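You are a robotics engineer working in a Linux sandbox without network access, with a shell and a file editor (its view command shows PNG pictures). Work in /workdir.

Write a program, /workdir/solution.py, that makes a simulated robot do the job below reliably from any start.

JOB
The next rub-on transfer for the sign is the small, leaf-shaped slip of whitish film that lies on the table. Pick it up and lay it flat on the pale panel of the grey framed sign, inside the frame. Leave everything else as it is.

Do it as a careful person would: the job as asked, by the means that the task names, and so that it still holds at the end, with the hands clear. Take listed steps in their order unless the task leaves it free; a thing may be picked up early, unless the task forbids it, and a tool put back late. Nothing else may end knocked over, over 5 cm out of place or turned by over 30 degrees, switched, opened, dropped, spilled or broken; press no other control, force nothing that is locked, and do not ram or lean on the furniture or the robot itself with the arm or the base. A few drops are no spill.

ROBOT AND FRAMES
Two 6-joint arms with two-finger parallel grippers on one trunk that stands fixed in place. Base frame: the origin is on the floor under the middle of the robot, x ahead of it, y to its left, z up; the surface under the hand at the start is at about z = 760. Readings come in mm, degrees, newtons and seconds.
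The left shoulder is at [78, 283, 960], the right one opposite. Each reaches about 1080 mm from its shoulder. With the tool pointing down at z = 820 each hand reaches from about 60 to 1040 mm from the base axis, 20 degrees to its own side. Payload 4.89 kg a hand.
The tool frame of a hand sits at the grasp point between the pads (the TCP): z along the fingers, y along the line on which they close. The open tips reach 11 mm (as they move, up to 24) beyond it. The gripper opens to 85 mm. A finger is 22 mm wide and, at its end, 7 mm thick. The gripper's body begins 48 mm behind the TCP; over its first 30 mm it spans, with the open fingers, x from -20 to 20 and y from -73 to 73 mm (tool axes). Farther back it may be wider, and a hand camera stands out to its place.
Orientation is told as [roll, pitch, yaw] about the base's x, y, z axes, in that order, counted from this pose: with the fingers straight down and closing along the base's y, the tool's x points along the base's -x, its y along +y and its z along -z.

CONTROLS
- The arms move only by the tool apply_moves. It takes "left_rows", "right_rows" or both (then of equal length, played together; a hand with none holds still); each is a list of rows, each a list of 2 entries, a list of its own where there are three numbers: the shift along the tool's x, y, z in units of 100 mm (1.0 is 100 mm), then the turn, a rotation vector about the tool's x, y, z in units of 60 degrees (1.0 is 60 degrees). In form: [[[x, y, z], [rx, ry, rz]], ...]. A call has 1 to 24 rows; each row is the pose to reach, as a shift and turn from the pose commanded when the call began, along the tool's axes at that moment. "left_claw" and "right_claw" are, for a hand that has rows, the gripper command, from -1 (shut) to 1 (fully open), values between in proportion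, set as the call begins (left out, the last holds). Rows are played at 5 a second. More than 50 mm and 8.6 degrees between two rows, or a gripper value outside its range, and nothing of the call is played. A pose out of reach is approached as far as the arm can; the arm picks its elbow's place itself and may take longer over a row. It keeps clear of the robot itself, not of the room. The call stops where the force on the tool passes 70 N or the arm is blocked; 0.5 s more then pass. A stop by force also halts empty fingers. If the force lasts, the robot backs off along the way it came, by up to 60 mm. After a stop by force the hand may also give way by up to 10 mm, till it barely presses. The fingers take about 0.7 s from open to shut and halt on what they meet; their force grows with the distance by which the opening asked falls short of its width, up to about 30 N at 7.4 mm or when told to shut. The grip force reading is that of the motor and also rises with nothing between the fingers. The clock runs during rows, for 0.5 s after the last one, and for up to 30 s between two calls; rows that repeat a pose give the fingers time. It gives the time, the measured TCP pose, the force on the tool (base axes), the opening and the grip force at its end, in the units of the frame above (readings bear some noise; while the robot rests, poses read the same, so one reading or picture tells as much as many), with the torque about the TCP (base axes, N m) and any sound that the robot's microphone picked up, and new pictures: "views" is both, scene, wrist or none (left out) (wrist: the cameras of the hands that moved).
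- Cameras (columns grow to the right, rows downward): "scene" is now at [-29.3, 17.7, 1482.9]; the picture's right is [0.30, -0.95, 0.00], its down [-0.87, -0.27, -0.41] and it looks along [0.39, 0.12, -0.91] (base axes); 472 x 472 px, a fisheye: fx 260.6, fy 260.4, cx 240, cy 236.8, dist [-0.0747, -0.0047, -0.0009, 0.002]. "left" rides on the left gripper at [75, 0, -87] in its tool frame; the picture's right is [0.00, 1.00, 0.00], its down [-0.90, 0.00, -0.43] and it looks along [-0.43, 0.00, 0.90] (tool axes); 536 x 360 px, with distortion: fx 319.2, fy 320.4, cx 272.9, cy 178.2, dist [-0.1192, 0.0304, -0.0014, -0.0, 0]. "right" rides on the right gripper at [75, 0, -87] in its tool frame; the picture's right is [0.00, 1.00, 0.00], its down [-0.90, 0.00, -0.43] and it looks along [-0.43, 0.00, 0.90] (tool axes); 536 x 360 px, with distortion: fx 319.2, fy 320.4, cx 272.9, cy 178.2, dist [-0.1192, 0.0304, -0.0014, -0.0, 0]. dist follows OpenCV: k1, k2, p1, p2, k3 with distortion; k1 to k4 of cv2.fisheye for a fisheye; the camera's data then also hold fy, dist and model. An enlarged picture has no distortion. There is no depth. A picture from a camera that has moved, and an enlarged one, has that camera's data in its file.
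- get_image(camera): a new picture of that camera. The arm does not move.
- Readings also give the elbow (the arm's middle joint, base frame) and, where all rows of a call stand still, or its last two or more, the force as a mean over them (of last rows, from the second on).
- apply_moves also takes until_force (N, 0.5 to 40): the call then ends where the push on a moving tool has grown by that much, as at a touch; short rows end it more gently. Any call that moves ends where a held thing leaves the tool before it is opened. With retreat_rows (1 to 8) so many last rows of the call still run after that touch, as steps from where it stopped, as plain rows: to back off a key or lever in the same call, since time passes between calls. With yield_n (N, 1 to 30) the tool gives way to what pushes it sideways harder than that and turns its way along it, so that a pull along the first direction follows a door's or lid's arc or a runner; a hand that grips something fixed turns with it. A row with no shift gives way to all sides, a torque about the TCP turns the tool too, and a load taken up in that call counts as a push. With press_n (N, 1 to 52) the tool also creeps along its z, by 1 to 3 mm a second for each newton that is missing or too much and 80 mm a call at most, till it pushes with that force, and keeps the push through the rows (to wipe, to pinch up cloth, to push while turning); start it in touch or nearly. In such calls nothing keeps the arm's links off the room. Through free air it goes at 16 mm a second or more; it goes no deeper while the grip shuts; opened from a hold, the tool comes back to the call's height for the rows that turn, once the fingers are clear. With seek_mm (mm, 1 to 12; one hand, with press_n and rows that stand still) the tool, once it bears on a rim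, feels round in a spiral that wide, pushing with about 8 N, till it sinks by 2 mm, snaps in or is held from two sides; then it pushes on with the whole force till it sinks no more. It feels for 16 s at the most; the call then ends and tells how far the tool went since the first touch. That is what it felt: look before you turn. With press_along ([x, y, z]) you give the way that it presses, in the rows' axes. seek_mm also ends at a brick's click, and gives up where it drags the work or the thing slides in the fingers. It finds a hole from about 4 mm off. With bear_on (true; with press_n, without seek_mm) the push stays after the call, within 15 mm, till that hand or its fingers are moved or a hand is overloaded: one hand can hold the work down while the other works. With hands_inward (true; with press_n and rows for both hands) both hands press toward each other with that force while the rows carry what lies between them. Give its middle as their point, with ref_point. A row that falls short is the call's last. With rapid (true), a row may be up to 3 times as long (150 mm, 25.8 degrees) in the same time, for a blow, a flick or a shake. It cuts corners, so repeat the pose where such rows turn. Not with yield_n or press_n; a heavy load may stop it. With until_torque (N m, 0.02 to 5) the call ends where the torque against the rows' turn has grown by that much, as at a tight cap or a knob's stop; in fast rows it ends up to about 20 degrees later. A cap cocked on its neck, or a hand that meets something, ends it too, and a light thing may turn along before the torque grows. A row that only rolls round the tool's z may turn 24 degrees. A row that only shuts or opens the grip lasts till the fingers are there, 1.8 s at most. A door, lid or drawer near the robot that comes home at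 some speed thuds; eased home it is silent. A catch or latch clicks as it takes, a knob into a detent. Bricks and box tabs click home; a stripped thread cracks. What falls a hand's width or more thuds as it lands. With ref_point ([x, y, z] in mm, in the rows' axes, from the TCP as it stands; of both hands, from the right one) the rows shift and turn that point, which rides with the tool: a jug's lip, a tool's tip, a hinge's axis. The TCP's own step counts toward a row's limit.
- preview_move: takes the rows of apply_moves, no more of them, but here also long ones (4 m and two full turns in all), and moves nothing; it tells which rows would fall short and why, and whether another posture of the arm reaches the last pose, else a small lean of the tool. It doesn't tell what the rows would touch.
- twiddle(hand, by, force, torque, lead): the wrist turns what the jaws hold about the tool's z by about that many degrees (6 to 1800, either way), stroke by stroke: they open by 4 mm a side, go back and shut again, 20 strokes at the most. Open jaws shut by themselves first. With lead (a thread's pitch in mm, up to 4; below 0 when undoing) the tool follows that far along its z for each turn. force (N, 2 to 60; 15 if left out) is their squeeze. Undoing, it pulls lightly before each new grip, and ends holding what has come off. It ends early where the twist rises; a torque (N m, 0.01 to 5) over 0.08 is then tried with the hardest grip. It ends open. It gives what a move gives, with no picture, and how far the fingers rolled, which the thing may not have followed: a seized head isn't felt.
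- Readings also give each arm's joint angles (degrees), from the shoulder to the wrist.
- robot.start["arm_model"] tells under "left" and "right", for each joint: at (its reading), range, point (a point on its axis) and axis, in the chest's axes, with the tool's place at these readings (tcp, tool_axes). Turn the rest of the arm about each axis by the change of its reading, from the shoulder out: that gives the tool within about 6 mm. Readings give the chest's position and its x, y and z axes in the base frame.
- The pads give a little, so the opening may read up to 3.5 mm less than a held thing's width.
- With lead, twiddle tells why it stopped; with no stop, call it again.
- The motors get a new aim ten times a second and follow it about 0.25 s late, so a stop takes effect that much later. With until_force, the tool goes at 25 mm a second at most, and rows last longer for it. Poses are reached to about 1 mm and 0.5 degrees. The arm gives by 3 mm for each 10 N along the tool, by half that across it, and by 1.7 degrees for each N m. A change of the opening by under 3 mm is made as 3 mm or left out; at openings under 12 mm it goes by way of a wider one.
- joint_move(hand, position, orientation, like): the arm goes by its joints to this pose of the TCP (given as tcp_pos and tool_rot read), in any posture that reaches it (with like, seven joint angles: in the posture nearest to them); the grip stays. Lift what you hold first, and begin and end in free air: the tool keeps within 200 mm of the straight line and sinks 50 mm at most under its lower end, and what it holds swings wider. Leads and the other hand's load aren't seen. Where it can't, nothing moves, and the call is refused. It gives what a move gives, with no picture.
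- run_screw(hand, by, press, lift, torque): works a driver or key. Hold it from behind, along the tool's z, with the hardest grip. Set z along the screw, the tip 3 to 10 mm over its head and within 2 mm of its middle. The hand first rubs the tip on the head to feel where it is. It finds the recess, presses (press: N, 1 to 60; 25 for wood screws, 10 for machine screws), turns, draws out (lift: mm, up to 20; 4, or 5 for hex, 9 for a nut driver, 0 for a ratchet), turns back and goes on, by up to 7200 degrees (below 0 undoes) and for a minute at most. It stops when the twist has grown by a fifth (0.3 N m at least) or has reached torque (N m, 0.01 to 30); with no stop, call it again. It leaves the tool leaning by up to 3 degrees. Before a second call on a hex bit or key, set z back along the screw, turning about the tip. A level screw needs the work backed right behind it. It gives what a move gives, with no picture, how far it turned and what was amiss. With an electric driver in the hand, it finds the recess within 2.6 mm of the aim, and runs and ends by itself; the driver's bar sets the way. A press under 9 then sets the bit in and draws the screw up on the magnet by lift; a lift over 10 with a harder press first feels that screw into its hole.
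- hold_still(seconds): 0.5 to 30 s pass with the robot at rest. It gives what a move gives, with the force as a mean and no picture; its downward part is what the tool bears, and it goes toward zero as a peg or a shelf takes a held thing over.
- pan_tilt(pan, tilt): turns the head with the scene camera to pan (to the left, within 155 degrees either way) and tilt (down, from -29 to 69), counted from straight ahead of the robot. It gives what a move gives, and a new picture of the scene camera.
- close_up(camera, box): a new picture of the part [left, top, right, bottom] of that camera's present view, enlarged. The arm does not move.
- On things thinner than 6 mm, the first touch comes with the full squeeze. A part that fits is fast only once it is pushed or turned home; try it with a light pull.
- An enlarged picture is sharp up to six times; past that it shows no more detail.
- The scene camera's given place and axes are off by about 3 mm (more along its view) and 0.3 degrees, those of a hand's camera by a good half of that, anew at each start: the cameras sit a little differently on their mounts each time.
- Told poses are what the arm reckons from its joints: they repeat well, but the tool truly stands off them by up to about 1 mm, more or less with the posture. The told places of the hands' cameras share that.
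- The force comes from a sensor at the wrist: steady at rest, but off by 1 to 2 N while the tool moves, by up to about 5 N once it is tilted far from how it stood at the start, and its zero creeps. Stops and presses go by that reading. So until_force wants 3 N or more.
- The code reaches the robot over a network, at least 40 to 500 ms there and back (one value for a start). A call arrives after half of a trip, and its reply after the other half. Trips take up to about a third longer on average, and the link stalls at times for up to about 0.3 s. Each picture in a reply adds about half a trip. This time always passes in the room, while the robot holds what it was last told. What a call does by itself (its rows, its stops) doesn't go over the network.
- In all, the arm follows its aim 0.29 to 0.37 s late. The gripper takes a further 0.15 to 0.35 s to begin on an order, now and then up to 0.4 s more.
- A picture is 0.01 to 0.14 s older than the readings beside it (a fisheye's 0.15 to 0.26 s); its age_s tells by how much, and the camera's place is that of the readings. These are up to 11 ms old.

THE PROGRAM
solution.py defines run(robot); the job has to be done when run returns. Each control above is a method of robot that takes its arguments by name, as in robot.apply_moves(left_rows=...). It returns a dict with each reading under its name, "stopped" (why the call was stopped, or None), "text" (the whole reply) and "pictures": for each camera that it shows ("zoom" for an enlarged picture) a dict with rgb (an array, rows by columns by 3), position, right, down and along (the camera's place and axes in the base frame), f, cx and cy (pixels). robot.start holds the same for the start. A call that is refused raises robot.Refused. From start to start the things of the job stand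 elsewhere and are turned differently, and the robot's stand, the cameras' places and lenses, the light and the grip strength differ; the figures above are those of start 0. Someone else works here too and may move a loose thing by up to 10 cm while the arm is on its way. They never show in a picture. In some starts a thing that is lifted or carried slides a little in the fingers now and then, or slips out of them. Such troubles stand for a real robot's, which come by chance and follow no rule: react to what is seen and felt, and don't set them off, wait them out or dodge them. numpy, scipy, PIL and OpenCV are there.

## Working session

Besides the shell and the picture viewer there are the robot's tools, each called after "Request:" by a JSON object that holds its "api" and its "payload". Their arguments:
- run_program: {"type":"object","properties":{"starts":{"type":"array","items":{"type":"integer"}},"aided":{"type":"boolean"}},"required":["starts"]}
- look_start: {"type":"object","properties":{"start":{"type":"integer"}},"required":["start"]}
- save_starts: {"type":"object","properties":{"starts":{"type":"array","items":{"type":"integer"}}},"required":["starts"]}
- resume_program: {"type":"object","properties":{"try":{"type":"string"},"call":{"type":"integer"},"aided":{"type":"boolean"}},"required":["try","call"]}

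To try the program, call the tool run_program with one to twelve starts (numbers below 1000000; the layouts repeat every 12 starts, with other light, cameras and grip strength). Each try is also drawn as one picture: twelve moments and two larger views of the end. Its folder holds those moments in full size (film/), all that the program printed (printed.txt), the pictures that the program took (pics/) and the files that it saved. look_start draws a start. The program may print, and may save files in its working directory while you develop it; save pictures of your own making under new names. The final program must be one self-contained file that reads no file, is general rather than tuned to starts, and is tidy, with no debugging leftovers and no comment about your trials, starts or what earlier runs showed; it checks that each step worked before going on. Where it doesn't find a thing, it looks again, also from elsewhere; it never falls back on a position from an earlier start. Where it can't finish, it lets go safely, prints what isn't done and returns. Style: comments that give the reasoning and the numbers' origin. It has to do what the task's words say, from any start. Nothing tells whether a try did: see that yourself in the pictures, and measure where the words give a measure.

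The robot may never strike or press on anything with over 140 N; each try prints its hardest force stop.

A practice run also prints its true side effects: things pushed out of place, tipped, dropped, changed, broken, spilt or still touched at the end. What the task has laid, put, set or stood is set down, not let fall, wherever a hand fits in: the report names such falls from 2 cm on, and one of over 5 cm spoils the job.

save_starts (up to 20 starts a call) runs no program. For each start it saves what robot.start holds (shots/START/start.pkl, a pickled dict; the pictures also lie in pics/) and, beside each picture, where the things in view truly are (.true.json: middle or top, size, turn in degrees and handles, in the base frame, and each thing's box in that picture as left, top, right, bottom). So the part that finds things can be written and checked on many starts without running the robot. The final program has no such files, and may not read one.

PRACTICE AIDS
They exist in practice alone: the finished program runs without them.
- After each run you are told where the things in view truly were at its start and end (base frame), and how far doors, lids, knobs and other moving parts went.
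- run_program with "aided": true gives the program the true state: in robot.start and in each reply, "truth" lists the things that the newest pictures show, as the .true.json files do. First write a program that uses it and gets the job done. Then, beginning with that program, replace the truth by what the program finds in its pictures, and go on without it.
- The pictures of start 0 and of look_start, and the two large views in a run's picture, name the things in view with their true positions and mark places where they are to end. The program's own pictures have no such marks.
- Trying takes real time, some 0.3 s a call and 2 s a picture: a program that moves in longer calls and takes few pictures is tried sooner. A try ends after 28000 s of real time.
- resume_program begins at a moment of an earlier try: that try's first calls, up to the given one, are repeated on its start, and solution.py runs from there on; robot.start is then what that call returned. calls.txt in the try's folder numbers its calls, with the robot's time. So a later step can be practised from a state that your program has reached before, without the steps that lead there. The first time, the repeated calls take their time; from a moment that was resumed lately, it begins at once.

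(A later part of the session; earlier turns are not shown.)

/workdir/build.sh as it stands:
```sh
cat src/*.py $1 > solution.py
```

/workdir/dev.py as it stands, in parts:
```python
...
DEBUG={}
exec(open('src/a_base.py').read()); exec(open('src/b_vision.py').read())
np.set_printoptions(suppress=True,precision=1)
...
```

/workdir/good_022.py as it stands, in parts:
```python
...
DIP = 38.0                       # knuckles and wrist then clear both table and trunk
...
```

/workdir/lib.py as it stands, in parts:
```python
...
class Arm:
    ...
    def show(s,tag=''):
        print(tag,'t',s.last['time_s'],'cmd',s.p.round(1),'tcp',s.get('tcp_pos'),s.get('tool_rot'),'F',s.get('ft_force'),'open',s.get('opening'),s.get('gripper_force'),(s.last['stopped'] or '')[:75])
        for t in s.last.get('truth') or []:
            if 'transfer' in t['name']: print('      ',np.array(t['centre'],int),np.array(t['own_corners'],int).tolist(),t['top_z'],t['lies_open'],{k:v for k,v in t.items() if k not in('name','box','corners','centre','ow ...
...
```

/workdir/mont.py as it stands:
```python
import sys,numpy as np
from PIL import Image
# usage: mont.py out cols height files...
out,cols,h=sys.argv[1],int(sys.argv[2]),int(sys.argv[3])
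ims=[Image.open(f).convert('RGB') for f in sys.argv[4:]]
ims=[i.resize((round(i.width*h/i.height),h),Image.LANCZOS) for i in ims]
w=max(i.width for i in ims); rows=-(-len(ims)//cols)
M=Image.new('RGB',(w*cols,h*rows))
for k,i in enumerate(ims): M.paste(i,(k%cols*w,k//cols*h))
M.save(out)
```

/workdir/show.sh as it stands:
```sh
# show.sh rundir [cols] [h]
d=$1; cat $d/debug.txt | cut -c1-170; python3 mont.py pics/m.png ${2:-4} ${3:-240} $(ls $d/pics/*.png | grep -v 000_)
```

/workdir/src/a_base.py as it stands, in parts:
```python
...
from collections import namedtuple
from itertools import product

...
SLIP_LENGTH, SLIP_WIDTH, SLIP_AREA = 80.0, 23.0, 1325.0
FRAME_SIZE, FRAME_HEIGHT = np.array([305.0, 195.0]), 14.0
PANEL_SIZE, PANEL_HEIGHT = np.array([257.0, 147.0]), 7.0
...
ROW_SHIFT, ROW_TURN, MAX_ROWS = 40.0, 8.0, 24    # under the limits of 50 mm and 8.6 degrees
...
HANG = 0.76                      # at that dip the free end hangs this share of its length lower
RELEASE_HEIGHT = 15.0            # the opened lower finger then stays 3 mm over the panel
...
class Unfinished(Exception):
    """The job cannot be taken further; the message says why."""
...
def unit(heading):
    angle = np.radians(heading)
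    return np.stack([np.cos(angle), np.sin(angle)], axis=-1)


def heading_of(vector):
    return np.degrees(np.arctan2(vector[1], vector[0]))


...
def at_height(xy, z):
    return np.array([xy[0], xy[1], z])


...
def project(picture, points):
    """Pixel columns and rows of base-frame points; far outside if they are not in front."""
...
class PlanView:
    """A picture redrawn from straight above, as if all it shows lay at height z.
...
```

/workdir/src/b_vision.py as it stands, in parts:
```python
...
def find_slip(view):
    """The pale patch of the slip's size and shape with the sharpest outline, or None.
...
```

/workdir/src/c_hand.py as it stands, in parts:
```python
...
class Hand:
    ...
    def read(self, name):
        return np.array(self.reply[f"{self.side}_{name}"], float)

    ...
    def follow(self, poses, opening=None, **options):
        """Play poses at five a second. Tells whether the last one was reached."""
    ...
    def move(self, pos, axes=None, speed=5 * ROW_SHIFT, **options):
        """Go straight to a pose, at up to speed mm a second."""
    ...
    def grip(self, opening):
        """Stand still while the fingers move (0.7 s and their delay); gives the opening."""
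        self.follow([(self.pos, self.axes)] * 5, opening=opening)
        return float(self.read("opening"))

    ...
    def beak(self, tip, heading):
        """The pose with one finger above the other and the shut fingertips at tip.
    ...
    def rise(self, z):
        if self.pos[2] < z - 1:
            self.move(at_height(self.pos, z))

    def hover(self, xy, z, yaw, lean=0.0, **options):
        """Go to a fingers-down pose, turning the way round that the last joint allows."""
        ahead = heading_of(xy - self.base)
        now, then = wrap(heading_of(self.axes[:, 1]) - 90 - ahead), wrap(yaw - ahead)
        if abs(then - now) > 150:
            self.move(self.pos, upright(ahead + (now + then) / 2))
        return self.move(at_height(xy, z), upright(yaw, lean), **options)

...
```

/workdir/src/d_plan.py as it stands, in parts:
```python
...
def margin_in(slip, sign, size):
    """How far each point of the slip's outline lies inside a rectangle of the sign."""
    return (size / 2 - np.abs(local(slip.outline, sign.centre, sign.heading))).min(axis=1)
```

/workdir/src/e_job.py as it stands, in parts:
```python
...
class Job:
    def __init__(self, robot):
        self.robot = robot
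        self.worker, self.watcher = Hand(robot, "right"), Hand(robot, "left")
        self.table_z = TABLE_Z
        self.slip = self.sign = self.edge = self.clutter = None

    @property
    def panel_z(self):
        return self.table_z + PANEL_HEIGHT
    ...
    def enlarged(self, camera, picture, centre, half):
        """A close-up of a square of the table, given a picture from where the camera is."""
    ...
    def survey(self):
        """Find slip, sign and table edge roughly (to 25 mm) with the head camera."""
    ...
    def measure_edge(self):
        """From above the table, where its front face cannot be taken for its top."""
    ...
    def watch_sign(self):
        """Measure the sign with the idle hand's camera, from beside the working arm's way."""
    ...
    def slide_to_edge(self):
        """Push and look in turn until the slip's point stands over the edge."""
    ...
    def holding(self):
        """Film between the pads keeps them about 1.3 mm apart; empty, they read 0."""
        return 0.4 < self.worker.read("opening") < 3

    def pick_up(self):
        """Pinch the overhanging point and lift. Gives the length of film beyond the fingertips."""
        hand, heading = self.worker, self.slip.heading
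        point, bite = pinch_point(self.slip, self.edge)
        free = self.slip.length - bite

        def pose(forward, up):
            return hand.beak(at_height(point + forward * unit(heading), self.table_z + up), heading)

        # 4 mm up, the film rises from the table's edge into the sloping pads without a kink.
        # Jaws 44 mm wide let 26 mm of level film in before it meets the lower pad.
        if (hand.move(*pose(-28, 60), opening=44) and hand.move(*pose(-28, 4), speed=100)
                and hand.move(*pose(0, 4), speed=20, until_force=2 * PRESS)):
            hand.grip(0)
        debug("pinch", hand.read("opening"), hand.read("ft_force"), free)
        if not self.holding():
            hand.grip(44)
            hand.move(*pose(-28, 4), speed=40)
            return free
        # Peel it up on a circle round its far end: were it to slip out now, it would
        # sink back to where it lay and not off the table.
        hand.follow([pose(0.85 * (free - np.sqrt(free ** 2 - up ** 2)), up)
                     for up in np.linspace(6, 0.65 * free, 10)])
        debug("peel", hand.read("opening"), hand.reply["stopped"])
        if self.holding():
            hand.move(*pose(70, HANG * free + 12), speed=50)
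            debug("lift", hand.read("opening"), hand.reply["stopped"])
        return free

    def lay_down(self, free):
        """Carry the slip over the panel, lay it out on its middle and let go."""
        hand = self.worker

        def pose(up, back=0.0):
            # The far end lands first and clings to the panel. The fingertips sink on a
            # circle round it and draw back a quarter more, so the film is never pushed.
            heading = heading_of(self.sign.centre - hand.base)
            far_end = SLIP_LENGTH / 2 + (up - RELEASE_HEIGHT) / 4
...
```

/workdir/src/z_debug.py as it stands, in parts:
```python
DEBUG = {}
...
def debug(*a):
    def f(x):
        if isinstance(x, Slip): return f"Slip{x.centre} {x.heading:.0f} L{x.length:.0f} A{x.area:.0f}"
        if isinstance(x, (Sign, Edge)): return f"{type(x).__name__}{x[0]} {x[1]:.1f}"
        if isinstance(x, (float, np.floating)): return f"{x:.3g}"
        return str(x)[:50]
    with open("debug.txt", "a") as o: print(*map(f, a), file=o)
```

Request:
{"api": "run_program", "payload": {"starts": [6,7,9,10,11,12,13,14]}}

```text
start 6: the program ran to its end; ended at 106 s after 52 calls; force stops 0; side effects: none; picture: runs/023_start6/film.png
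truly, at the start (base frame, mm): olive sprig transfer middle [800.0, -50.0, 760.0], its own corners [[800.0, -37.0, 760.0], [764.0, -66.0, 760.0], [833.0, -52.0, 760.0], [838.0, -33.0, 760.0]], 100% lying open; sign panel top [1009.0, -138.0, 767.0], turned 114.0 degrees; burnisher middle [675.0, -253.0, 765.0], turned -90.0 degrees; white backing board middle [933.0, 218.0, 761.0], turned -77.0 degrees; bare wood plaque middle [910.0, 420.0, 766.0], turned -87.0 degrees; hot glue gun middle [920.0, -455.0, 775.0], turned -90.0 degrees
truly, at the end (base frame, mm): olive sprig transfer middle [1013.0, -139.0, 767.0], its own corners [[1012.0, -125.0, 767.0], [977.0, -155.0, 767.0], [1046.0, -140.0, 767.0], [1051.0, -122.0, 767.0]], 100% lying open; sign panel top [1009.0, -138.0, 767.0], turned 114.0 degrees; framed sign middle [1009.0, -138.0, 768.0], turned 114.0 degrees; white backing board middle [933.0, 218.0, 761.0], turned -77.0 degrees; burnisher middle [675.0, -253.0, 765.0], turned -90.0 degrees; printout middle [1001.0, 254.0, 763.0], its own corners [[941.0, 329.0, 763.0], [944.0, 177.0, 763.0], [1060.0, 179.0, 763.0], [1057.0, 331.0, 761.0]], 100% lying open; wooden heart middle [1072.0, -351.0, 762.0], turned -70.0 degrees; glue gun trigger middle [920.0, -458.0, 775.0], slid to -0.0 (shut 0.0, open 12.0); lid middle [1110.0, 350.0, 839.0], turned -100.0 degrees; hot glue gun middle [920.0, -455.0, 775.0], turned -90.0 degrees; silicone glue mat middle [925.0, -470.0, 761.0], turned -88.0 degrees; metal word middle [1158.0, -129.0, 761.0], turned -114.0 degrees; chalk paint pot middle [1110.0, 350.0, 801.0], turned -100.0 degrees; wooden star middle [1087.0, -416.0, 762.0], turned -98.0 degrees; bare wood plaque middle [910.0, 420.0, 766.0], turned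 -87.0 degrees; paint brush middle [1015.0, 420.0, 767.0], turned 88.0 degrees
truly, parts that move: loaded glue stick slides from 0 (shut) to 50 (open) mm: 0 at the start, 0 to 0 on the way, 0 at the end; glue gun switch slides from 0 (shut) to 8 (open) mm: 0 at the start, 0 to 0 on the way, 0 at the end; glue gun trigger slides from 0 (shut) to 12 (open) mm: -0 at the start, -0 to -0 on the way, -0 at the end

start 7: the program ran to its end; ended at 107 s after 52 calls; force stops 0; side effects: none; picture: runs/023_start7/film.png
truly, at the start (base frame, mm): olive sprig transfer middle [750.0, -50.0, 760.0], its own corners [[750.0, -37.0, 760.0], [714.0, -66.0, 760.0], [783.0, -52.0, 760.0], [788.0, -33.0, 760.0]], 100% lying open; sign panel top [1009.0, -121.0, 767.0], turned 90.0 degrees; burnisher middle [625.0, -253.0, 765.0], turned -90.0 degrees; white backing board middle [883.0, 218.0, 761.0], turned -77.0 degrees; bare wood plaque middle [860.0, 420.0, 766.0], turned -87.0 degrees; printout middle [951.0, 254.0, 763.0], its own corners [[891.0, 329.0, 763.0], [894.0, 177.0, 763.0], [1010.0, 179.0, 763.0], [1007.0, 331.0, 761.0]], 100% lying open
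truly, at the end (base frame, mm): olive sprig transfer middle [1009.0, -123.0, 767.0], its own corners [[1008.0, -110.0, 767.0], [974.0, -140.0, 767.0], [1042.0, -124.0, 767.0], [1047.0, -106.0, 767.0]], 100% lying open; sign panel top [1009.0, -121.0, 767.0], turned 90.0 degrees; framed sign middle [1009.0, -121.0, 768.0], turned 90.0 degrees; white backing board middle [883.0, 218.0, 761.0], turned -77.0 degrees; printout middle [951.0, 254.0, 763.0], its own corners [[891.0, 329.0, 763.0], [894.0, 177.0, 763.0], [1010.0, 179.0, 763.0], [1007.0, 331.0, 761.0]], 100% lying open; lid middle [1060.0, 350.0, 839.0], turned -100.0 degrees; wooden heart middle [1022.0, -351.0, 762.0], turned -70.0 degrees; metal word middle [1108.0, -129.0, 760.0], turned -114.0 degrees; burnisher middle [625.0, -253.0, 765.0], turned -90.0 degrees; chalk paint pot middle [1060.0, 350.0, 801.0], turned -100.0 degrees; glue gun trigger middle [870.0, -458.0, 775.0], slid to -0.0 (shut 0.0, open 12.0); hot glue gun middle [870.0, -455.0, 775.0], turned -90.0 degrees; wooden star middle [1037.0, -416.0, 762.0], turned -98.0 degrees; pencil middle [1165.0, -220.0, 764.0], turned -82.0 degrees; silicone glue mat middle [875.0, -470.0, 761.0], turned -88.0 degrees; bare wood plaque middle [860.0, 420.0, 766.0], turned -87.0 degrees
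truly, parts that move: glue gun switch slides from 0 (shut) to 8 (open) mm: 0 at the start, 0 to 0 on the way, 0 at the end; loaded glue stick slides from 0 (shut) to 50 (open) mm: 0 at the start, 0 to 0 on the way, 0 at the end; glue gun trigger slides from 0 (shut) to 12 (open) mm: -0 at the start, -0 to -0 on the way, -0 at the end

start 9: the program ran to its end; ended at 101 s after 52 calls; force stops 0; side effects: none; picture: runs/023_start9/film.png
truly, at the start (base frame, mm): olive sprig transfer middle [800.0, -50.0, 760.0], its own corners [[800.0, -37.0, 760.0], [764.0, -66.0, 760.0], [833.0, -52.0, 760.0], [838.0, -33.0, 760.0]], 100% lying open; sign panel top [1021.0, -65.0, 767.0], turned 85.0 degrees; burnisher middle [675.0, -253.0, 765.0], turned -90.0 degrees; white backing board middle [933.0, 218.0, 761.0], turned -77.0 degrees; glue gun switch middle [885.0, -490.0, 792.0], slid to 0.0 (shut 0.0, open 8.0); hot glue gun middle [920.0, -455.0, 775.0], turned -90.0 degrees; bare wood plaque middle [910.0, 420.0, 766.0], turned -87.0 degrees; loaded glue stick middle [885.0, -523.0, 776.0], slid to 0.0 (shut 0.0, open 50.0); silicone glue mat middle [925.0, -470.0, 761.0], turned -88.0 degrees; printout middle [1001.0, 254.0, 763.0], its own corners [[941.0, 329.0, 763.0], [944.0, 177.0, 763.0], [1060.0, 179.0, 763.0], [1057.0, 331.0, 761.0]], 100% lying open
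truly, at the end (base frame, mm): olive sprig transfer middle [1020.0, -67.0, 767.0], its own corners [[1018.0, -53.0, 767.0], [986.0, -85.0, 767.0], [1053.0, -66.0, 767.0], [1056.0, -47.0, 767.0]], 100% lying open; sign panel top [1021.0, -65.0, 767.0], turned 85.0 degrees; framed sign middle [1021.0, -65.0, 768.0], turned 85.0 degrees; white backing board middle [933.0, 218.0, 761.0], turned -77.0 degrees; printout middle [1001.0, 254.0, 763.0], its own corners [[941.0, 329.0, 763.0], [944.0, 177.0, 763.0], [1060.0, 179.0, 763.0], [1057.0, 331.0, 761.0]], 100% lying open; lid middle [1110.0, 350.0, 839.0], turned -100.0 degrees; burnisher middle [675.0, -253.0, 765.0], turned -90.0 degrees; bare wood plaque middle [910.0, 420.0, 766.0], turned -87.0 degrees; chalk paint pot middle [1110.0, 350.0, 801.0], turned -100.0 degrees; metal word middle [1158.0, -129.0, 761.0], turned -114.0 degrees; paint brush middle [1015.0, 420.0, 767.0], turned 88.0 degrees; wooden heart middle [1072.0, -351.0, 762.0], turned -70.0 degrees; glue gun trigger middle [920.0, -458.0, 775.0], slid to -0.0 (shut 0.0, open 12.0); pencil middle [1215.0, -220.0, 764.0], turned -82.0 degrees; hot glue gun middle [920.0, -455.0, 775.0], turned -90.0 degrees; brush rinsing jar middle [1130.0, 470.0, 812.0], turned -90.0 degrees
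truly, parts that move: glue gun switch slides from 0 (shut) to 8 (open) mm: 0 at the start, 0 to 0 on the way, 0 at the end; loaded glue stick slides from 0 (shut) to 50 (open) mm: 0 at the start, 0 to 0 on the way, 0 at the end; glue gun trigger slides from 0 (shut) to 12 (open) mm: -0 at the start, -0 to -0 on the way, -0 at the end

start 10: the program ran to its end; ended at 111 s after 52 calls; force stops 0; side effects: none; picture: runs/023_start10/film.png
truly, at the start (base frame, mm): olive sprig transfer middle [800.0, -100.0, 760.0], its own corners [[800.0, -87.0, 760.0], [764.0, -116.0, 760.0], [833.0, -102.0, 760.0], [838.0, -83.0, 760.0]], 100% lying open; sign panel top [965.0, -156.0, 766.0], turned -98.0 degrees; burnisher middle [675.0, -303.0, 765.0], turned -90.0 degrees; bare wood plaque middle [910.0, 370.0, 766.0], turned -87.0 degrees
truly, at the end (base frame, mm): olive sprig transfer middle [962.0, -154.0, 767.0], its own corners [[962.0, -141.0, 767.0], [927.0, -170.0, 767.0], [996.0, -156.0, 767.0], [1000.0, -138.0, 767.0]], 100% lying open; sign panel top [965.0, -156.0, 766.0], turned -98.0 degrees; framed sign middle [965.0, -156.0, 767.0], turned -98.0 degrees; burnisher middle [675.0, -303.0, 765.0], turned -90.0 degrees; white backing board middle [933.0, 168.0, 761.0], turned -77.0 degrees; printout middle [1001.0, 204.0, 763.0], its own corners [[941.0, 279.0, 763.0], [944.0, 127.0, 763.0], [1060.0, 129.0, 763.0], [1057.0, 281.0, 761.0]], 100% lying open; lid middle [1110.0, 300.0, 839.0], turned -100.0 degrees; bare wood plaque middle [910.0, 370.0, 766.0], turned -87.0 degrees; glue gun trigger middle [920.0, -508.0, 775.0], slid to -0.0 (shut 0.0, open 12.0); chalk paint pot middle [1110.0, 300.0, 801.0], turned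 -100.0 degrees; wooden heart middle [1072.0, -401.0, 762.0], turned -70.0 degrees; hot glue gun middle [920.0, -505.0, 775.0], turned -90.0 degrees; paint brush middle [1015.0, 370.0, 767.0], turned 88.0 degrees; metal word middle [1158.0, -179.0, 760.0], turned -114.0 degrees; silicone glue mat middle [925.0, -520.0, 761.0], turned -88.0 degrees; wooden star middle [1087.0, -466.0, 762.0], turned -98.0 degrees
truly, parts that move: loaded glue stick slides from 0 (shut) to 50 (open) mm: 0 at the start, 0 to 0 on the way, 0 at the end; glue gun switch slides from 0 (shut) to 8 (open) mm: 0 at the start, 0 to 0 on the way, 0 at the end; glue gun trigger slides from 0 (shut) to 12 (open) mm: -0 at the start, -0 to -0 on the way, -0 at the end

start 11: the program ran to its end; ended at 112 s after 52 calls; force stops 0; side effects: none; picture: runs/023_start11/film.png
truly, at the start (base frame, mm): olive sprig transfer middle [800.0, -150.0, 760.0], its own corners [[800.0, -137.0, 760.0], [764.0, -166.0, 760.0], [833.0, -152.0, 760.0], [838.0, -133.0, 760.0]], 100% lying open; sign panel top [971.0, -182.0, 766.0], turned 80.0 degrees; burnisher middle [675.0, -353.0, 765.0], turned -90.0 degrees; bare wood plaque middle [910.0, 320.0, 766.0], turned -87.0 degrees; white backing board middle [933.0, 118.0, 761.0], turned -77.0 degrees; printout middle [1001.0, 154.0, 763.0], its own corners [[941.0, 229.0, 763.0], [944.0, 77.0, 763.0], [1060.0, 79.0, 763.0], [1057.0, 231.0, 761.0]], 100% lying open; paint brush middle [1015.0, 320.0, 767.0], turned 88.0 degrees; old wood plaque middle [900.0, 515.0, 766.0], turned -94.0 degrees; framed sign middle [971.0, -182.0, 767.0], turned 80.0 degrees
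truly, at the end (base frame, mm): olive sprig transfer middle [971.0, -186.0, 767.0], its own corners [[972.0, -173.0, 767.0], [936.0, -201.0, 767.0], [1004.0, -189.0, 767.0], [1010.0, -171.0, 767.0]], 100% lying open; sign panel top [971.0, -182.0, 766.0], turned 80.0 degrees; framed sign middle [971.0, -182.0, 767.0], turned 80.0 degrees; white backing board middle [933.0, 118.0, 761.0], turned -77.0 degrees; burnisher middle [675.0, -353.0, 765.0], turned -90.0 degrees; printout middle [1001.0, 154.0, 763.0], its own corners [[941.0, 229.0, 763.0], [944.0, 77.0, 763.0], [1060.0, 79.0, 763.0], [1057.0, 231.0, 761.0]], 100% lying open; lid middle [1110.0, 250.0, 839.0], turned -100.0 degrees; bare wood plaque middle [910.0, 320.0, 766.0], turned -87.0 degrees; chalk paint pot middle [1110.0, 250.0, 801.0], turned -100.0 degrees; paint brush middle [1015.0, 320.0, 767.0], turned 88.0 degrees; metal word middle [1158.0, -229.0, 760.0], turned -114.0 degrees; wooden heart middle [1072.0, -451.0, 762.0], turned -70.0 degrees; glue gun trigger middle [920.0, -558.0, 775.0], slid to -0.0 (shut 0.0, open 12.0); hot glue gun middle [920.0, -555.0, 775.0], turned -90.0 degrees; silicone glue mat middle [925.0, -570.0, 761.0], turned -88.0 degrees; wooden star middle [1087.0, -516.0, 762.0], turned -98.0 degrees
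truly, parts that move: glue gun switch slides from 0 (shut) to 8 (open) mm: 0 at the start, 0 to 0 on the way, 0 at the end; loaded glue stick slides from 0 (shut) to 50 (open) mm: 0 at the start, 0 to 0 on the way, 0 at the end; glue gun trigger slides from 0 (shut) to 12 (open) mm: -0 at the start, -0 to -0 on the way, -0 at the end

start 12: the program ran to its end; ended at 101 s after 53 calls; force stops 0; side effects: none; picture: runs/023_start12/film.png
truly, at the start (base frame, mm): olive sprig transfer middle [800.0, -100.0, 760.0], its own corners [[800.0, -87.0, 760.0], [764.0, -116.0, 760.0], [833.0, -102.0, 760.0], [838.0, -83.0, 760.0]], 100% lying open; sign panel top [1019.0, -75.0, 767.0], turned -94.0 degrees; burnisher middle [675.0, -303.0, 765.0], turned -90.0 degrees
truly, at the end (base frame, mm): olive sprig transfer middle [1012.0, -77.0, 767.0], its own corners [[1011.0, -64.0, 767.0], [979.0, -96.0, 767.0], [1046.0, -77.0, 767.0], [1049.0, -58.0, 767.0]], 100% lying open; sign panel top [1019.0, -75.0, 767.0], turned -94.0 degrees; framed sign middle [1019.0, -75.0, 767.0], turned -94.0 degrees; white backing board middle [933.0, 168.0, 761.0], turned -77.0 degrees; printout middle [1001.0, 204.0, 763.0], its own corners [[941.0, 279.0, 763.0], [944.0, 127.0, 763.0], [1060.0, 129.0, 763.0], [1057.0, 281.0, 761.0]], 100% lying open; lid middle [1110.0, 300.0, 839.0], turned -100.0 degrees; bare wood plaque middle [910.0, 370.0, 766.0], turned -87.0 degrees; chalk paint pot middle [1110.0, 300.0, 801.0], turned -100.0 degrees; paint brush middle [1015.0, 370.0, 767.0], turned 88.0 degrees; burnisher middle [675.0, -303.0, 765.0], turned -90.0 degrees; metal word middle [1158.0, -179.0, 761.0], turned -114.0 degrees; brush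 rinsing jar middle [1130.0, 420.0, 812.0], turned -90.0 degrees; wooden heart middle [1072.0, -401.0, 762.0], turned -70.0 degrees; craft stick middle [1215.0, 235.0, 761.0], turned -78.0 degrees; pencil middle [1215.0, -270.0, 764.0], turned -82.0 degrees; glue gun trigger middle [920.0, -508.0, 775.0], slid to -0.0 (shut 0.0, open 12.0)
truly, parts that move: glue gun switch slides from 0 (shut) to 8 (open) mm: 0 at the start, 0 to 0 on the way, 0 at the end; loaded glue stick slides from 0 (shut) to 50 (open) mm: 0 at the start, 0 to 0 on the way, 0 at the end; glue gun trigger slides from 0 (shut) to 12 (open) mm: -0 at the start, -0 to -0 on the way, -0 at the end
The transfer is not in front of the finger; looking again.

start 13: the program ran to its end; ended at 105 s after 52 calls; force stops 0; side effects: none; picture: runs/023_start13/film.png
truly, at the start (base frame, mm): olive sprig transfer middle [800.0, -100.0, 760.0], its own corners [[800.0, -87.0, 760.0], [764.0, -116.0, 760.0], [833.0, -102.0, 760.0], [838.0, -83.0, 760.0]], 100% lying open; sign panel top [983.0, -238.0, 767.0], turned 7.0 degrees; burnisher middle [675.0, -303.0, 765.0], turned -90.0 degrees; bare wood plaque middle [910.0, 370.0, 766.0], turned -87.0 degrees; white backing board middle [933.0, 168.0, 761.0], turned -77.0 degrees; printout middle [1001.0, 204.0, 763.0], its own corners [[941.0, 279.0, 763.0], [944.0, 127.0, 763.0], [1060.0, 129.0, 763.0], [1057.0, 281.0, 761.0]], 100% lying open
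truly, at the end (base frame, mm): olive sprig transfer middle [979.0, -240.0, 767.0], its own corners [[980.0, -226.0, 767.0], [943.0, -252.0, 767.0], [1012.0, -244.0, 767.0], [1019.0, -227.0, 767.0]], 100% lying open; sign panel top [983.0, -238.0, 767.0], turned 7.0 degrees; framed sign middle [983.0, -238.0, 768.0], turned 7.0 degrees; burnisher middle [675.0, -303.0, 765.0], turned -90.0 degrees; white backing board middle [933.0, 168.0, 761.0], turned -77.0 degrees; glue gun trigger middle [920.0, -508.0, 775.0], slid to -0.0 (shut 0.0, open 12.0); hot glue gun middle [920.0, -505.0, 775.0], turned -90.0 degrees; silicone glue mat middle [925.0, -520.0, 761.0], turned -88.0 degrees; wooden heart middle [1072.0, -401.0, 762.0], turned -70.0 degrees; printout middle [1001.0, 204.0, 763.0], its own corners [[941.0, 279.0, 763.0], [944.0, 127.0, 763.0], [1060.0, 129.0, 763.0], [1057.0, 281.0, 761.0]], 100% lying open; wooden star middle [1087.0, -465.0, 762.0], turned -98.0 degrees; metal word middle [1158.0, -179.0, 761.0], turned -114.0 degrees; lid middle [1110.0, 300.0, 839.0], turned -100.0 degrees; bare wood plaque middle [910.0, 370.0, 766.0], turned -87.0 degrees; chalk paint pot middle [1110.0, 300.0, 801.0], turned -100.0 degrees; pencil middle [1215.0, -270.0, 764.0], turned -82.0 degrees
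truly, parts that move: glue gun switch slides from 0 (shut) to 8 (open) mm: 0 at the start, 0 to 0 on the way, 0 at the end; loaded glue stick slides from 0 (shut) to 50 (open) mm: 0 at the start, 0 to 0 on the way, 0 at the end; glue gun trigger slides from 0 (shut) to 12 (open) mm: -0 at the start, -0 to -0 on the way, -0 at the end

start 14: the program ran to its end; ended at 110 s after 52 calls; force stops 0; side effects: none; picture: runs/023_start14/film.png
truly, at the start (base frame, mm): olive sprig transfer middle [750.0, -150.0, 760.0], its own corners [[750.0, -137.0, 760.0], [714.0, -166.0, 760.0], [783.0, -152.0, 760.0], [788.0, -133.0, 760.0]], 100% lying open; sign panel top [984.0, -152.0, 767.0], turned -91.0 degrees; burnisher middle [625.0, -353.0, 765.0], turned -90.0 degrees; bare wood plaque middle [860.0, 320.0, 766.0], turned -87.0 degrees; white backing board middle [883.0, 118.0, 761.0], turned -77.0 degrees; printout middle [951.0, 154.0, 763.0], its own corners [[891.0, 229.0, 763.0], [894.0, 77.0, 763.0], [1010.0, 79.0, 763.0], [1007.0, 231.0, 761.0]], 100% lying open; paint brush middle [965.0, 320.0, 767.0], turned 88.0 degrees; old wood plaque middle [850.0, 515.0, 766.0], turned -94.0 degrees
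truly, at the end (base frame, mm): olive sprig transfer middle [983.0, -153.0, 767.0], its own corners [[983.0, -140.0, 767.0], [948.0, -169.0, 767.0], [1016.0, -155.0, 767.0], [1021.0, -137.0, 767.0]], 100% lying open; sign panel top [984.0, -152.0, 767.0], turned -91.0 degrees; framed sign middle [984.0, -152.0, 768.0], turned -91.0 degrees; white backing board middle [883.0, 118.0, 761.0], turned -77.0 degrees; printout middle [951.0, 154.0, 763.0], its own corners [[891.0, 229.0, 763.0], [894.0, 77.0, 763.0], [1010.0, 79.0, 763.0], [1007.0, 231.0, 761.0]], 100% lying open; lid middle [1060.0, 250.0, 839.0], turned -100.0 degrees; chalk paint pot middle [1060.0, 250.0, 801.0], turned -100.0 degrees; bare wood plaque middle [860.0, 320.0, 766.0], turned -87.0 degrees; burnisher middle [625.0, -353.0, 765.0], turned -90.0 degrees; metal word middle [1108.0, -229.0, 761.0], turned -114.0 degrees; paint brush middle [965.0, 320.0, 767.0], turned 88.0 degrees; wooden heart middle [1022.0, -451.0, 762.0], turned -70.0 degrees; brush rinsing jar middle [1080.0, 370.0, 812.0], turned -90.0 degrees; pencil middle [1165.0, -320.0, 764.0], turned -82.0 degrees; craft stick middle [1165.0, 185.0, 761.0], turned -78.0 degrees; glue gun trigger middle [870.0, -558.0, 775.0], slid to -0.0 (shut 0.0, open 12.0)
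truly, parts that move: glue gun switch slides from 0 (shut) to 8 (open) mm: 0 at the start, 0 to 0 on the way, 0 at the end; loaded glue stick slides from 0 (shut) to 50 (open) mm: 0 at the start, 0 to 0 on the way, 0 at the end; glue gun trigger slides from 0 (shut) to 12 (open) mm: -0 at the start, -0 to -0 on the way, -0 at the end
```

```bash
cd /workdir
bash show.sh runs/023_start12 4 200 | head -9; grep -h apart runs/023_*/debug.txt | tr '\n' ' '; grep -h laid runs/023_*/debug.txt | awk '{print $(NF-1)}' | tr '\n' ' '
```

```text
survey Slip[800.9 -97. ] 15 L80 A1410 Sign[1012.3  -73.1] 87.3 Edge[518.   -1.5] -0.0 34043
edge Edge[542.1   3. ] -0.4
slip Slip[806.2 -97.4] 16 L79 A1334 Edge[542.1   3. ] -0.4 30.5 bite -241
stroke [806.2 -97.4 100.9] [580.8 -13.5 142.8] 85 10
touch [ 810.7 -121.1  783. ] stopped in row 16 (right hand): the force on the t
slip Slip[647.3 -32.4] 88 L79 A1350 Edge[542.1   3. ] -0.4 36.3 bite -3.71e+03
stroke [647.3 -32.4 170.1] [557.1  23.8 106.7] 39 9.84
touch [671.  -36.  783.3] stopped in row 15 (right hand): the force on the t
slip Slip[557.3  22.7] 25 L79 A1341 Edge[541.9  16.6] -0.3 26.4 bite 15.2
apart 3.77 apart 3.5 apart 5.47 apart 1.57 apart 3.5 apart 0.99 apart 3.5 apart 3.13 6.23 9.2 5.66 8.71 5.34 8.31 5.1 5.41 7.81 6.38 6.94 7.14 4.07 6.89 6.18 7.31 
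```

View /workdir/pics/m.png

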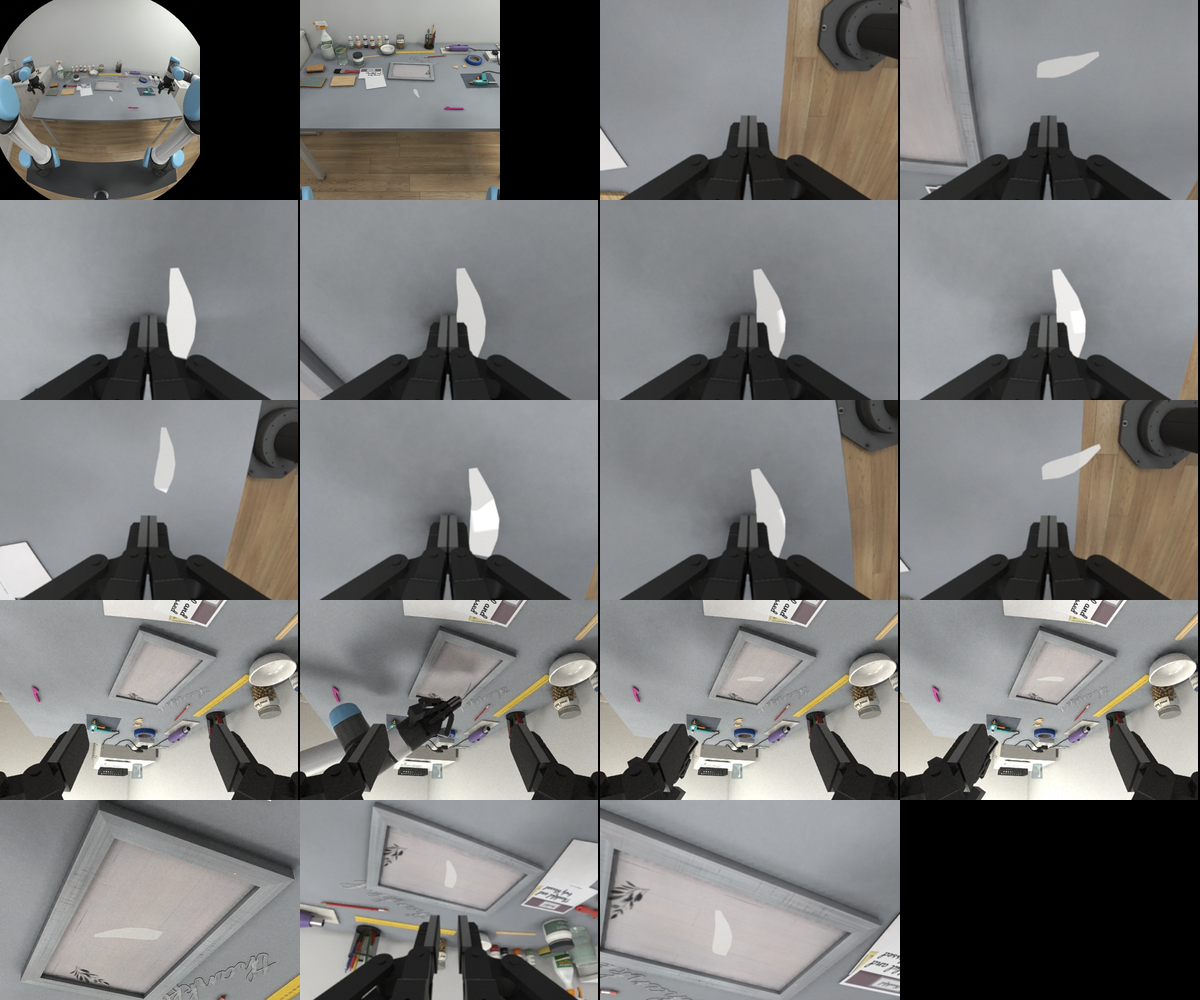

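```bash
cd /workdir && python - <<'E'
p='src/e_job.py'; s=open(p).read()
s=s.replace("The transfer is not in front of the finger; looking again.","The transfer is not squarely before the finger; looking again.")
s=s.replace("""        self.slip = self.sign = self.edge = self.clutter = None

""","""        self.slip = self.sign = self.edge = self.clutter = None
        self.free = None                 # length of film beyond the fingertips, once pinched

""",1)
s=s.replace('''"""Pinch the overhanging point and lift. Gives the length of film beyond the fingertips."""''','''"""Pinch the overhanging point and lift it. Tells whether the slip is held."""''')
s=s.replace("        free = self.slip.length - bite\n","        free = self.free = self.slip.length - bite\n")
s=s.replace("""speed=40)
            return free""","""speed=40)
            return False""").replace("        return free\n","        return self.holding()\n")
a=s.index("    def lay_down")
s=s[:a]+'''    def laying_poses(self, place):
        """The poses that lay the held slip down with its middle at place, from hanging free.

        The far end lands first and clings. The fingertips sink on a circle round it and
        draw back by a quarter of their descent more, so the film is never pushed into a kink.
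        """
        heading = heading_of(place[:2] - self.worker.base)
        # It is carried no higher than it takes to clear the frame by 10 mm.
        highest = HANG * self.free + self.table_z + FRAME_HEIGHT + 10 - place[2]
        poses = []
        for up in np.linspace(highest, RELEASE_HEIGHT, MAX_ROWS):
            far_end = SLIP_LENGTH / 2 + (up - RELEASE_HEIGHT) / 4
            forward = far_end - np.sqrt(self.free ** 2 - min(up, 0.9 * self.free) ** 2)
            poses.append(self.worker.beak(place + at_height(forward * unit(heading), up), heading))
        return poses

    def lay_out(self, place):
        """Lower the slip that hangs over place, let go and draw the fingers away."""
        hand = self.worker
        hand.follow(self.laying_poses(place))
        debug("down", hand.read("opening"), hand.read("ft_force"), hand.reply["stopped"])
        hand.grip(13)                    # the least that the fingers open without overshooting
        # Draw the lower finger out from under the point, rising to clear the frame.
        away = at_height(-unit(heading_of(hand.axes[:, 2])), 0.5)
        hand.move(hand.pos + 25 * away, speed=15)
        hand.move(hand.pos + 40 * away + [0, 0, 70])

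    def lay_on_panel(self):
        """Carry the slip over the panel, see that the sign is still there, and lay it out."""
        for _ in range(5):
            place = at_height(self.sign.centre, self.panel_z)
            arrived = self.worker.move(*self.laying_poses(place)[0], speed=110)
            debug("carry", self.worker.read("opening"), self.worker.reply["stopped"], self.worker.pos)
            if not self.holding():
                print("The transfer slipped out of the fingers.")
                return
            self.watch_sign()
            # Across the panel the slip has 33 mm to spare at either end.
            if arrived and np.linalg.norm(self.sign.centre - place[:2]) < 15:
                return self.lay_out(place)
        raise Unfinished("the hand did not get over the sign")

    def lies_flat_on_panel(self):
        """Whether both hands' cameras see the whole slip inside the frame, in the same shape.

        They look from two sides at some 45 degrees, so a part that stood up by 4 mm
        would show 5 mm apart in their views.
        """
        hand = self.worker
        heading = heading_of(self.sign.centre - hand.base)
        hand.rise(self.table_z + 120)
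        hand.hover(self.sign.centre - 190 * unit(heading), self.table_z + 200, heading, lean=30)
        self.watch_sign()
        shapes = []
        for hand in (self.watcher, self.worker):
            picture = self.enlarged(hand.side, hand.picture(), self.sign.centre, 130)
            slip = find_slip(PlanView(picture, self.panel_z, self.sign.centre, 150, 0.7))
            debug("laid", slip, DEBUG["slip"], slip and margin_in(slip, self.sign, PANEL_SIZE).min())
            if not slip or margin_in(slip, self.sign, PANEL_SIZE).min() < 0:
                return False
            shapes.append(slip.outline - slip.centre)
        apart = max(cKDTree(one).query(other)[0].max() for one, other in (shapes, shapes[::-1]))
        debug("apart", apart)
        return apart < 5

    def do(self):
        for _ in range(5):
            self.survey()
            if margin_in(self.slip, self.sign, PANEL_SIZE).max() < 0:
                self.measure_edge()
                self.slide_to_edge()
                self.watch_sign()
                if self.pick_up():
                    self.lay_on_panel()
            if self.lies_flat_on_panel():
                return
            print("The transfer is not on the panel yet; looking for it again.")
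        raise Unfinished("the transfer does not lie flat on the panel")

    def let_go(self):
        """Put a held slip back on the free table it was lifted from, and raise the hand."""
        if self.free and self.holding():
            place = at_height(self.slip.centre + 100 * unit(self.edge.heading), self.table_z)
            self.worker.move(*self.laying_poses(place)[0], speed=110)
            self.lay_out(place)
        self.worker.rise(self.table_z + 150)


def run(robot):
    job = Job(robot)
    try:
        job.do()
        print("The transfer lies flat on the panel, inside the frame.")
    except (Unfinished, robot.Refused) as reason:
        print(f"Not done, the transfer is not laid on the panel: {reason}.")
        with suppress(robot.Refused):
            job.let_go()
'''
open(p,'w').write(s)
p='src/a_base.py'; s=open(p).read()
s=s.replace("from itertools","from contextlib import suppress\nfrom itertools")
open(p,'w').write(s)
E
sed -n 33,46p runs/022_start2/calls.txt | tr '\n' ';'
cat > x2.py <<'E'

def run(robot):
    robot.start.setdefault("arm_model",{"left":{"point":[[60,420,0]]},"right":{"point":[[60,-420,0]]}})
    j=Job(robot); j.free=62; h=j.worker
    c=np.array([984,-152.]); u=unit(heading_of(c-h.base))
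    h.move(*j.laying_poses(at_height(c-SHORT*u,767))[0],speed=110)
    h.grip(13); print(h.reply["text"][-200:])
    h.move(h.pos+at_height(-60*u,60))
    j.enlarged("left",j.watcher.picture(),c-SHORT*u,80)
SHORT=250
E
bash build.sh x2.py
```

```text
33 73.7 s apply_moves;34 74.0 s get_image;35 79.3 s apply_moves;36 80.9 s apply_moves;37 83.4 s apply_moves;38 86.2 s apply_moves;39 89.2 s apply_moves;40 91.5 s apply_moves;41 96.9 s apply_moves;42 97.2 s get_image;43 103.1 s apply_moves;44 105.5 s apply_moves;45 108.4 s apply_moves;46 110.0 s apply_moves;
```

Request:
{"api": "resume_program", "payload": {"try": "022_start2", "call": 40}}

```text
start 2: the program ran to its end; ended at 100 s after 5 calls; force stops 0; side effects: transfer sprig is still touched; picture: runs/024_start2/film.png
truly, at the start (base frame, mm): olive sprig transfer middle [750.0, -150.0, 760.0], its own corners [[750.0, -137.0, 760.0], [714.0, -166.0, 760.0], [783.0, -152.0, 760.0], [788.0, -133.0, 760.0]], 100% lying open; sign panel top [984.0, -152.0, 767.0], turned -91.0 degrees; burnisher middle [625.0, -353.0, 765.0], turned -90.0 degrees; bare wood plaque middle [860.0, 320.0, 766.0], turned -87.0 degrees; white backing board middle [883.0, 118.0, 761.0], turned -77.0 degrees; glue gun switch middle [835.0, -590.0, 792.0], slid to 0.0 (shut 0.0, open 8.0); hot glue gun middle [870.0, -555.0, 775.0], turned -90.0 degrees; printout middle [951.0, 154.0, 763.0], its own corners [[891.0, 229.0, 763.0], [894.0, 77.0, 763.0], [1010.0, 79.0, 763.0], [1007.0, 231.0, 761.0]], 100% lying open; paint brush middle [965.0, 320.0, 767.0], turned 88.0 degrees; loaded glue stick middle [835.0, -623.0, 776.0], slid to 0.0 (shut 0.0, open 50.0); silicone glue mat middle [875.0, -570.0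, 761.0], turned -88.0 degrees; old wood plaque middle [850.0, 515.0, 766.0], turned -94.0 degrees
truly, at the end (base frame, mm): olive sprig transfer middle [720.0, -229.0, 870.0], its own corners [[720.0, -216.0, 869.0], [696.0, -242.0, 897.0], [742.0, -234.0, 845.0], [742.0, -218.0, 837.0]], 73% lying open; sign panel top [984.0, -152.0, 767.0], turned -91.0 degrees; burnisher middle [625.0, -353.0, 765.0], turned -90.0 degrees; white backing board middle [883.0, 118.0, 761.0], turned -77.0 degrees; printout middle [951.0, 154.0, 763.0], its own corners [[891.0, 229.0, 763.0], [894.0, 77.0, 763.0], [1010.0, 79.0, 763.0], [1007.0, 231.0, 761.0]], 100% lying open; lid middle [1060.0, 250.0, 839.0], turned -100.0 degrees; chalk paint pot middle [1060.0, 250.0, 801.0], turned -100.0 degrees; bare wood plaque middle [860.0, 320.0, 766.0], turned -87.0 degrees; paint brush middle [965.0, 320.0, 767.0], turned 88.0 degrees; framed sign middle [984.0, -152.0, 768.0], turned -91.0 degrees; brush rinsing jar middle [1080.0, 370.0, 812.0], turned -90.0 degrees; craft stick middle [1165.0, 185.0, 761.0], turned -78.0 degrees; glue gun trigger middle [870.0, -558.0, 775.0], slid to -0.0 (shut 0.0, open 12.0); hot glue gun middle [870.0, -555.0, 775.0], turned -90.0 degrees; silicone glue mat middle [875.0, -570.0, 761.0], turned -88.0 degrees; wooden heart middle [1022.0, -451.0, 762.0], turned -70.0 degrees
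truly, parts that move: glue gun switch slides from 0 (shut) to 8 (open) mm: 0 at the start, 0 to 0 on the way, 0 at the end; loaded glue stick slides from 0 (shut) to 50 (open) mm: 0 at the start, 0 to 0 on the way, 0 at the end; glue gun trigger slides from 0 (shut) to 12 (open) mm: -0 at the start, -0 to -0 on the way, -0 at the end
, 1274.8]
right joints allow a turn about the tool's z of: [90.0, -250.0]
chest position: [0.1, 0.0, 959.9]
chest axes: [[1.0, 0.0, 0.0], [0.0, 1.0, 0.0], [0.0, 0.0, 1.0]]
head pan, tilt: [-0.1, 44.0]
```

```bash
cd /workdir && python3 mont.py pics/m.png 2 300 $(ls runs/024_start2/pics/*zoom.png) $(ls runs/024_start2/film/* | tail -1); sed -i 's/h.grip(13); print(h.reply\["text"\]\[-200:\])/h.grip(44); print(h.reply["stopped"])/' x2.py; bash build.sh x2.py
```

```text
(no output)
```

View /workdir/pics/m.png

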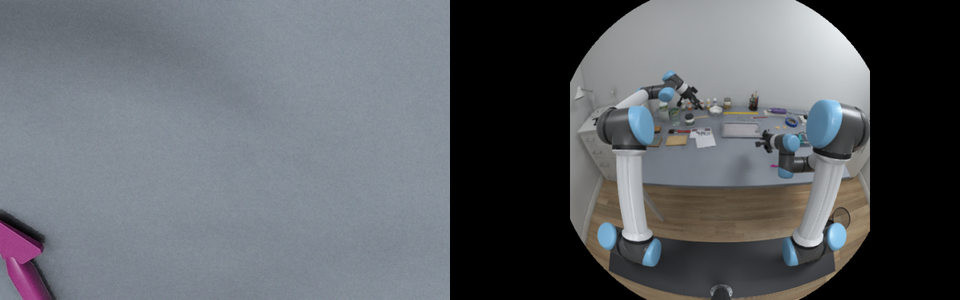

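Request:
{"api": "resume_program", "payload": {"try": "022_start2", "call": 40}}

```text
start 2: the program ran to its end; ended at 100 s after 5 calls; force stops 0; side effects: transfer sprig is still touched; picture: runs/025_start2/film.png
truly, at the start (base frame, mm): olive sprig transfer middle [750.0, -150.0, 760.0], its own corners [[750.0, -137.0, 760.0], [714.0, -166.0, 760.0], [783.0, -152.0, 760.0], [788.0, -133.0, 760.0]], 100% lying open; sign panel top [984.0, -152.0, 767.0], turned -91.0 degrees; burnisher middle [625.0, -353.0, 765.0], turned -90.0 degrees; bare wood plaque middle [860.0, 320.0, 766.0], turned -87.0 degrees; white backing board middle [883.0, 118.0, 761.0], turned -77.0 degrees; glue gun switch middle [835.0, -590.0, 792.0], slid to 0.0 (shut 0.0, open 8.0); hot glue gun middle [870.0, -555.0, 775.0], turned -90.0 degrees; printout middle [951.0, 154.0, 763.0], its own corners [[891.0, 229.0, 763.0], [894.0, 77.0, 763.0], [1010.0, 79.0, 763.0], [1007.0, 231.0, 761.0]], 100% lying open; paint brush middle [965.0, 320.0, 767.0], turned 88.0 degrees; loaded glue stick middle [835.0, -623.0, 776.0], slid to 0.0 (shut 0.0, open 50.0); silicone glue mat middle [875.0, -570.0, 761.0], turned -88.0 degrees; old wood plaque middle [850.0, 515.0, 766.0], turned -94.0 degrees
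truly, at the end (base frame, mm): olive sprig transfer middle [709.0, -233.0, 859.0], its own corners [[709.0, -220.0, 858.0], [685.0, -246.0, 886.0], [731.0, -238.0, 834.0], [731.0, -221.0, 826.0]], 74% lying open; sign panel top [984.0, -152.0, 767.0], turned -91.0 degrees; burnisher middle [625.0, -353.0, 765.0], turned -90.0 degrees; white backing board middle [883.0, 118.0, 761.0], turned -77.0 degrees; printout middle [951.0, 154.0, 763.0], its own corners [[891.0, 229.0, 763.0], [894.0, 77.0, 763.0], [1010.0, 79.0, 763.0], [1007.0, 231.0, 761.0]], 100% lying open; lid middle [1060.0, 250.0, 839.0], turned -100.0 degrees; chalk paint pot middle [1060.0, 250.0, 801.0], turned -100.0 degrees; bare wood plaque middle [860.0, 320.0, 766.0], turned -87.0 degrees; paint brush middle [965.0, 320.0, 767.0], turned 88.0 degrees; framed sign middle [984.0, -152.0, 768.0], turned -91.0 degrees; brush rinsing jar middle [1080.0, 370.0, 812.0], turned -90.0 degrees; craft stick middle [1165.0, 185.0, 761.0], turned -78.0 degrees; glue gun trigger middle [870.0, -558.0, 775.0], slid to -0.0 (shut 0.0, open 12.0); hot glue gun middle [870.0, -555.0, 775.0], turned -90.0 degrees; silicone glue mat middle [875.0, -570.0, 761.0], turned -88.0 degrees; wooden heart middle [1022.0, -451.0, 762.0], turned -70.0 degrees
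truly, parts that move: glue gun switch slides from 0 (shut) to 8 (open) mm: 0 at the start, 0 to 0 on the way, 0 at the end; loaded glue stick slides from 0 (shut) to 50 (open) mm: 0 at the start, 0 to 0 on the way, 0 at the end; glue gun trigger slides from 0 (shut) to 12 (open) mm: -0 at the start, -0 to -0 on the way, -0 at the end
None
```

```bash
cd /workdir
cat > x3.py <<'E'

def run(robot):
    robot.start.setdefault("arm_model",{"left":{"point":[[60,420,0]]},"right":{"point":[[60,-420,0]]}})
    j=Job(robot); j.free=62; h=j.worker; w=j.watcher
    c=np.array([984,-152.]); u=unit(heading_of(c-h.base))
    w.hover(c+[-110,260],760+110,-72,lean=45)
    p=w.picture()
    def shot(): 
        col,row=project(p,at_height(c-25*u,782)); robot.close_up(camera="left",box=[int(col-65),int(row-35),int(col+65),int(row+35)])
    shot(); h.grip(13); shot()
    for k in range(6):
        h.move(h.pos+5*at_height(-u,0.5),speed=15); shot()
    print(h.grip(0)); shot()
E
bash build.sh x3.py
```

```text
(no output)
```

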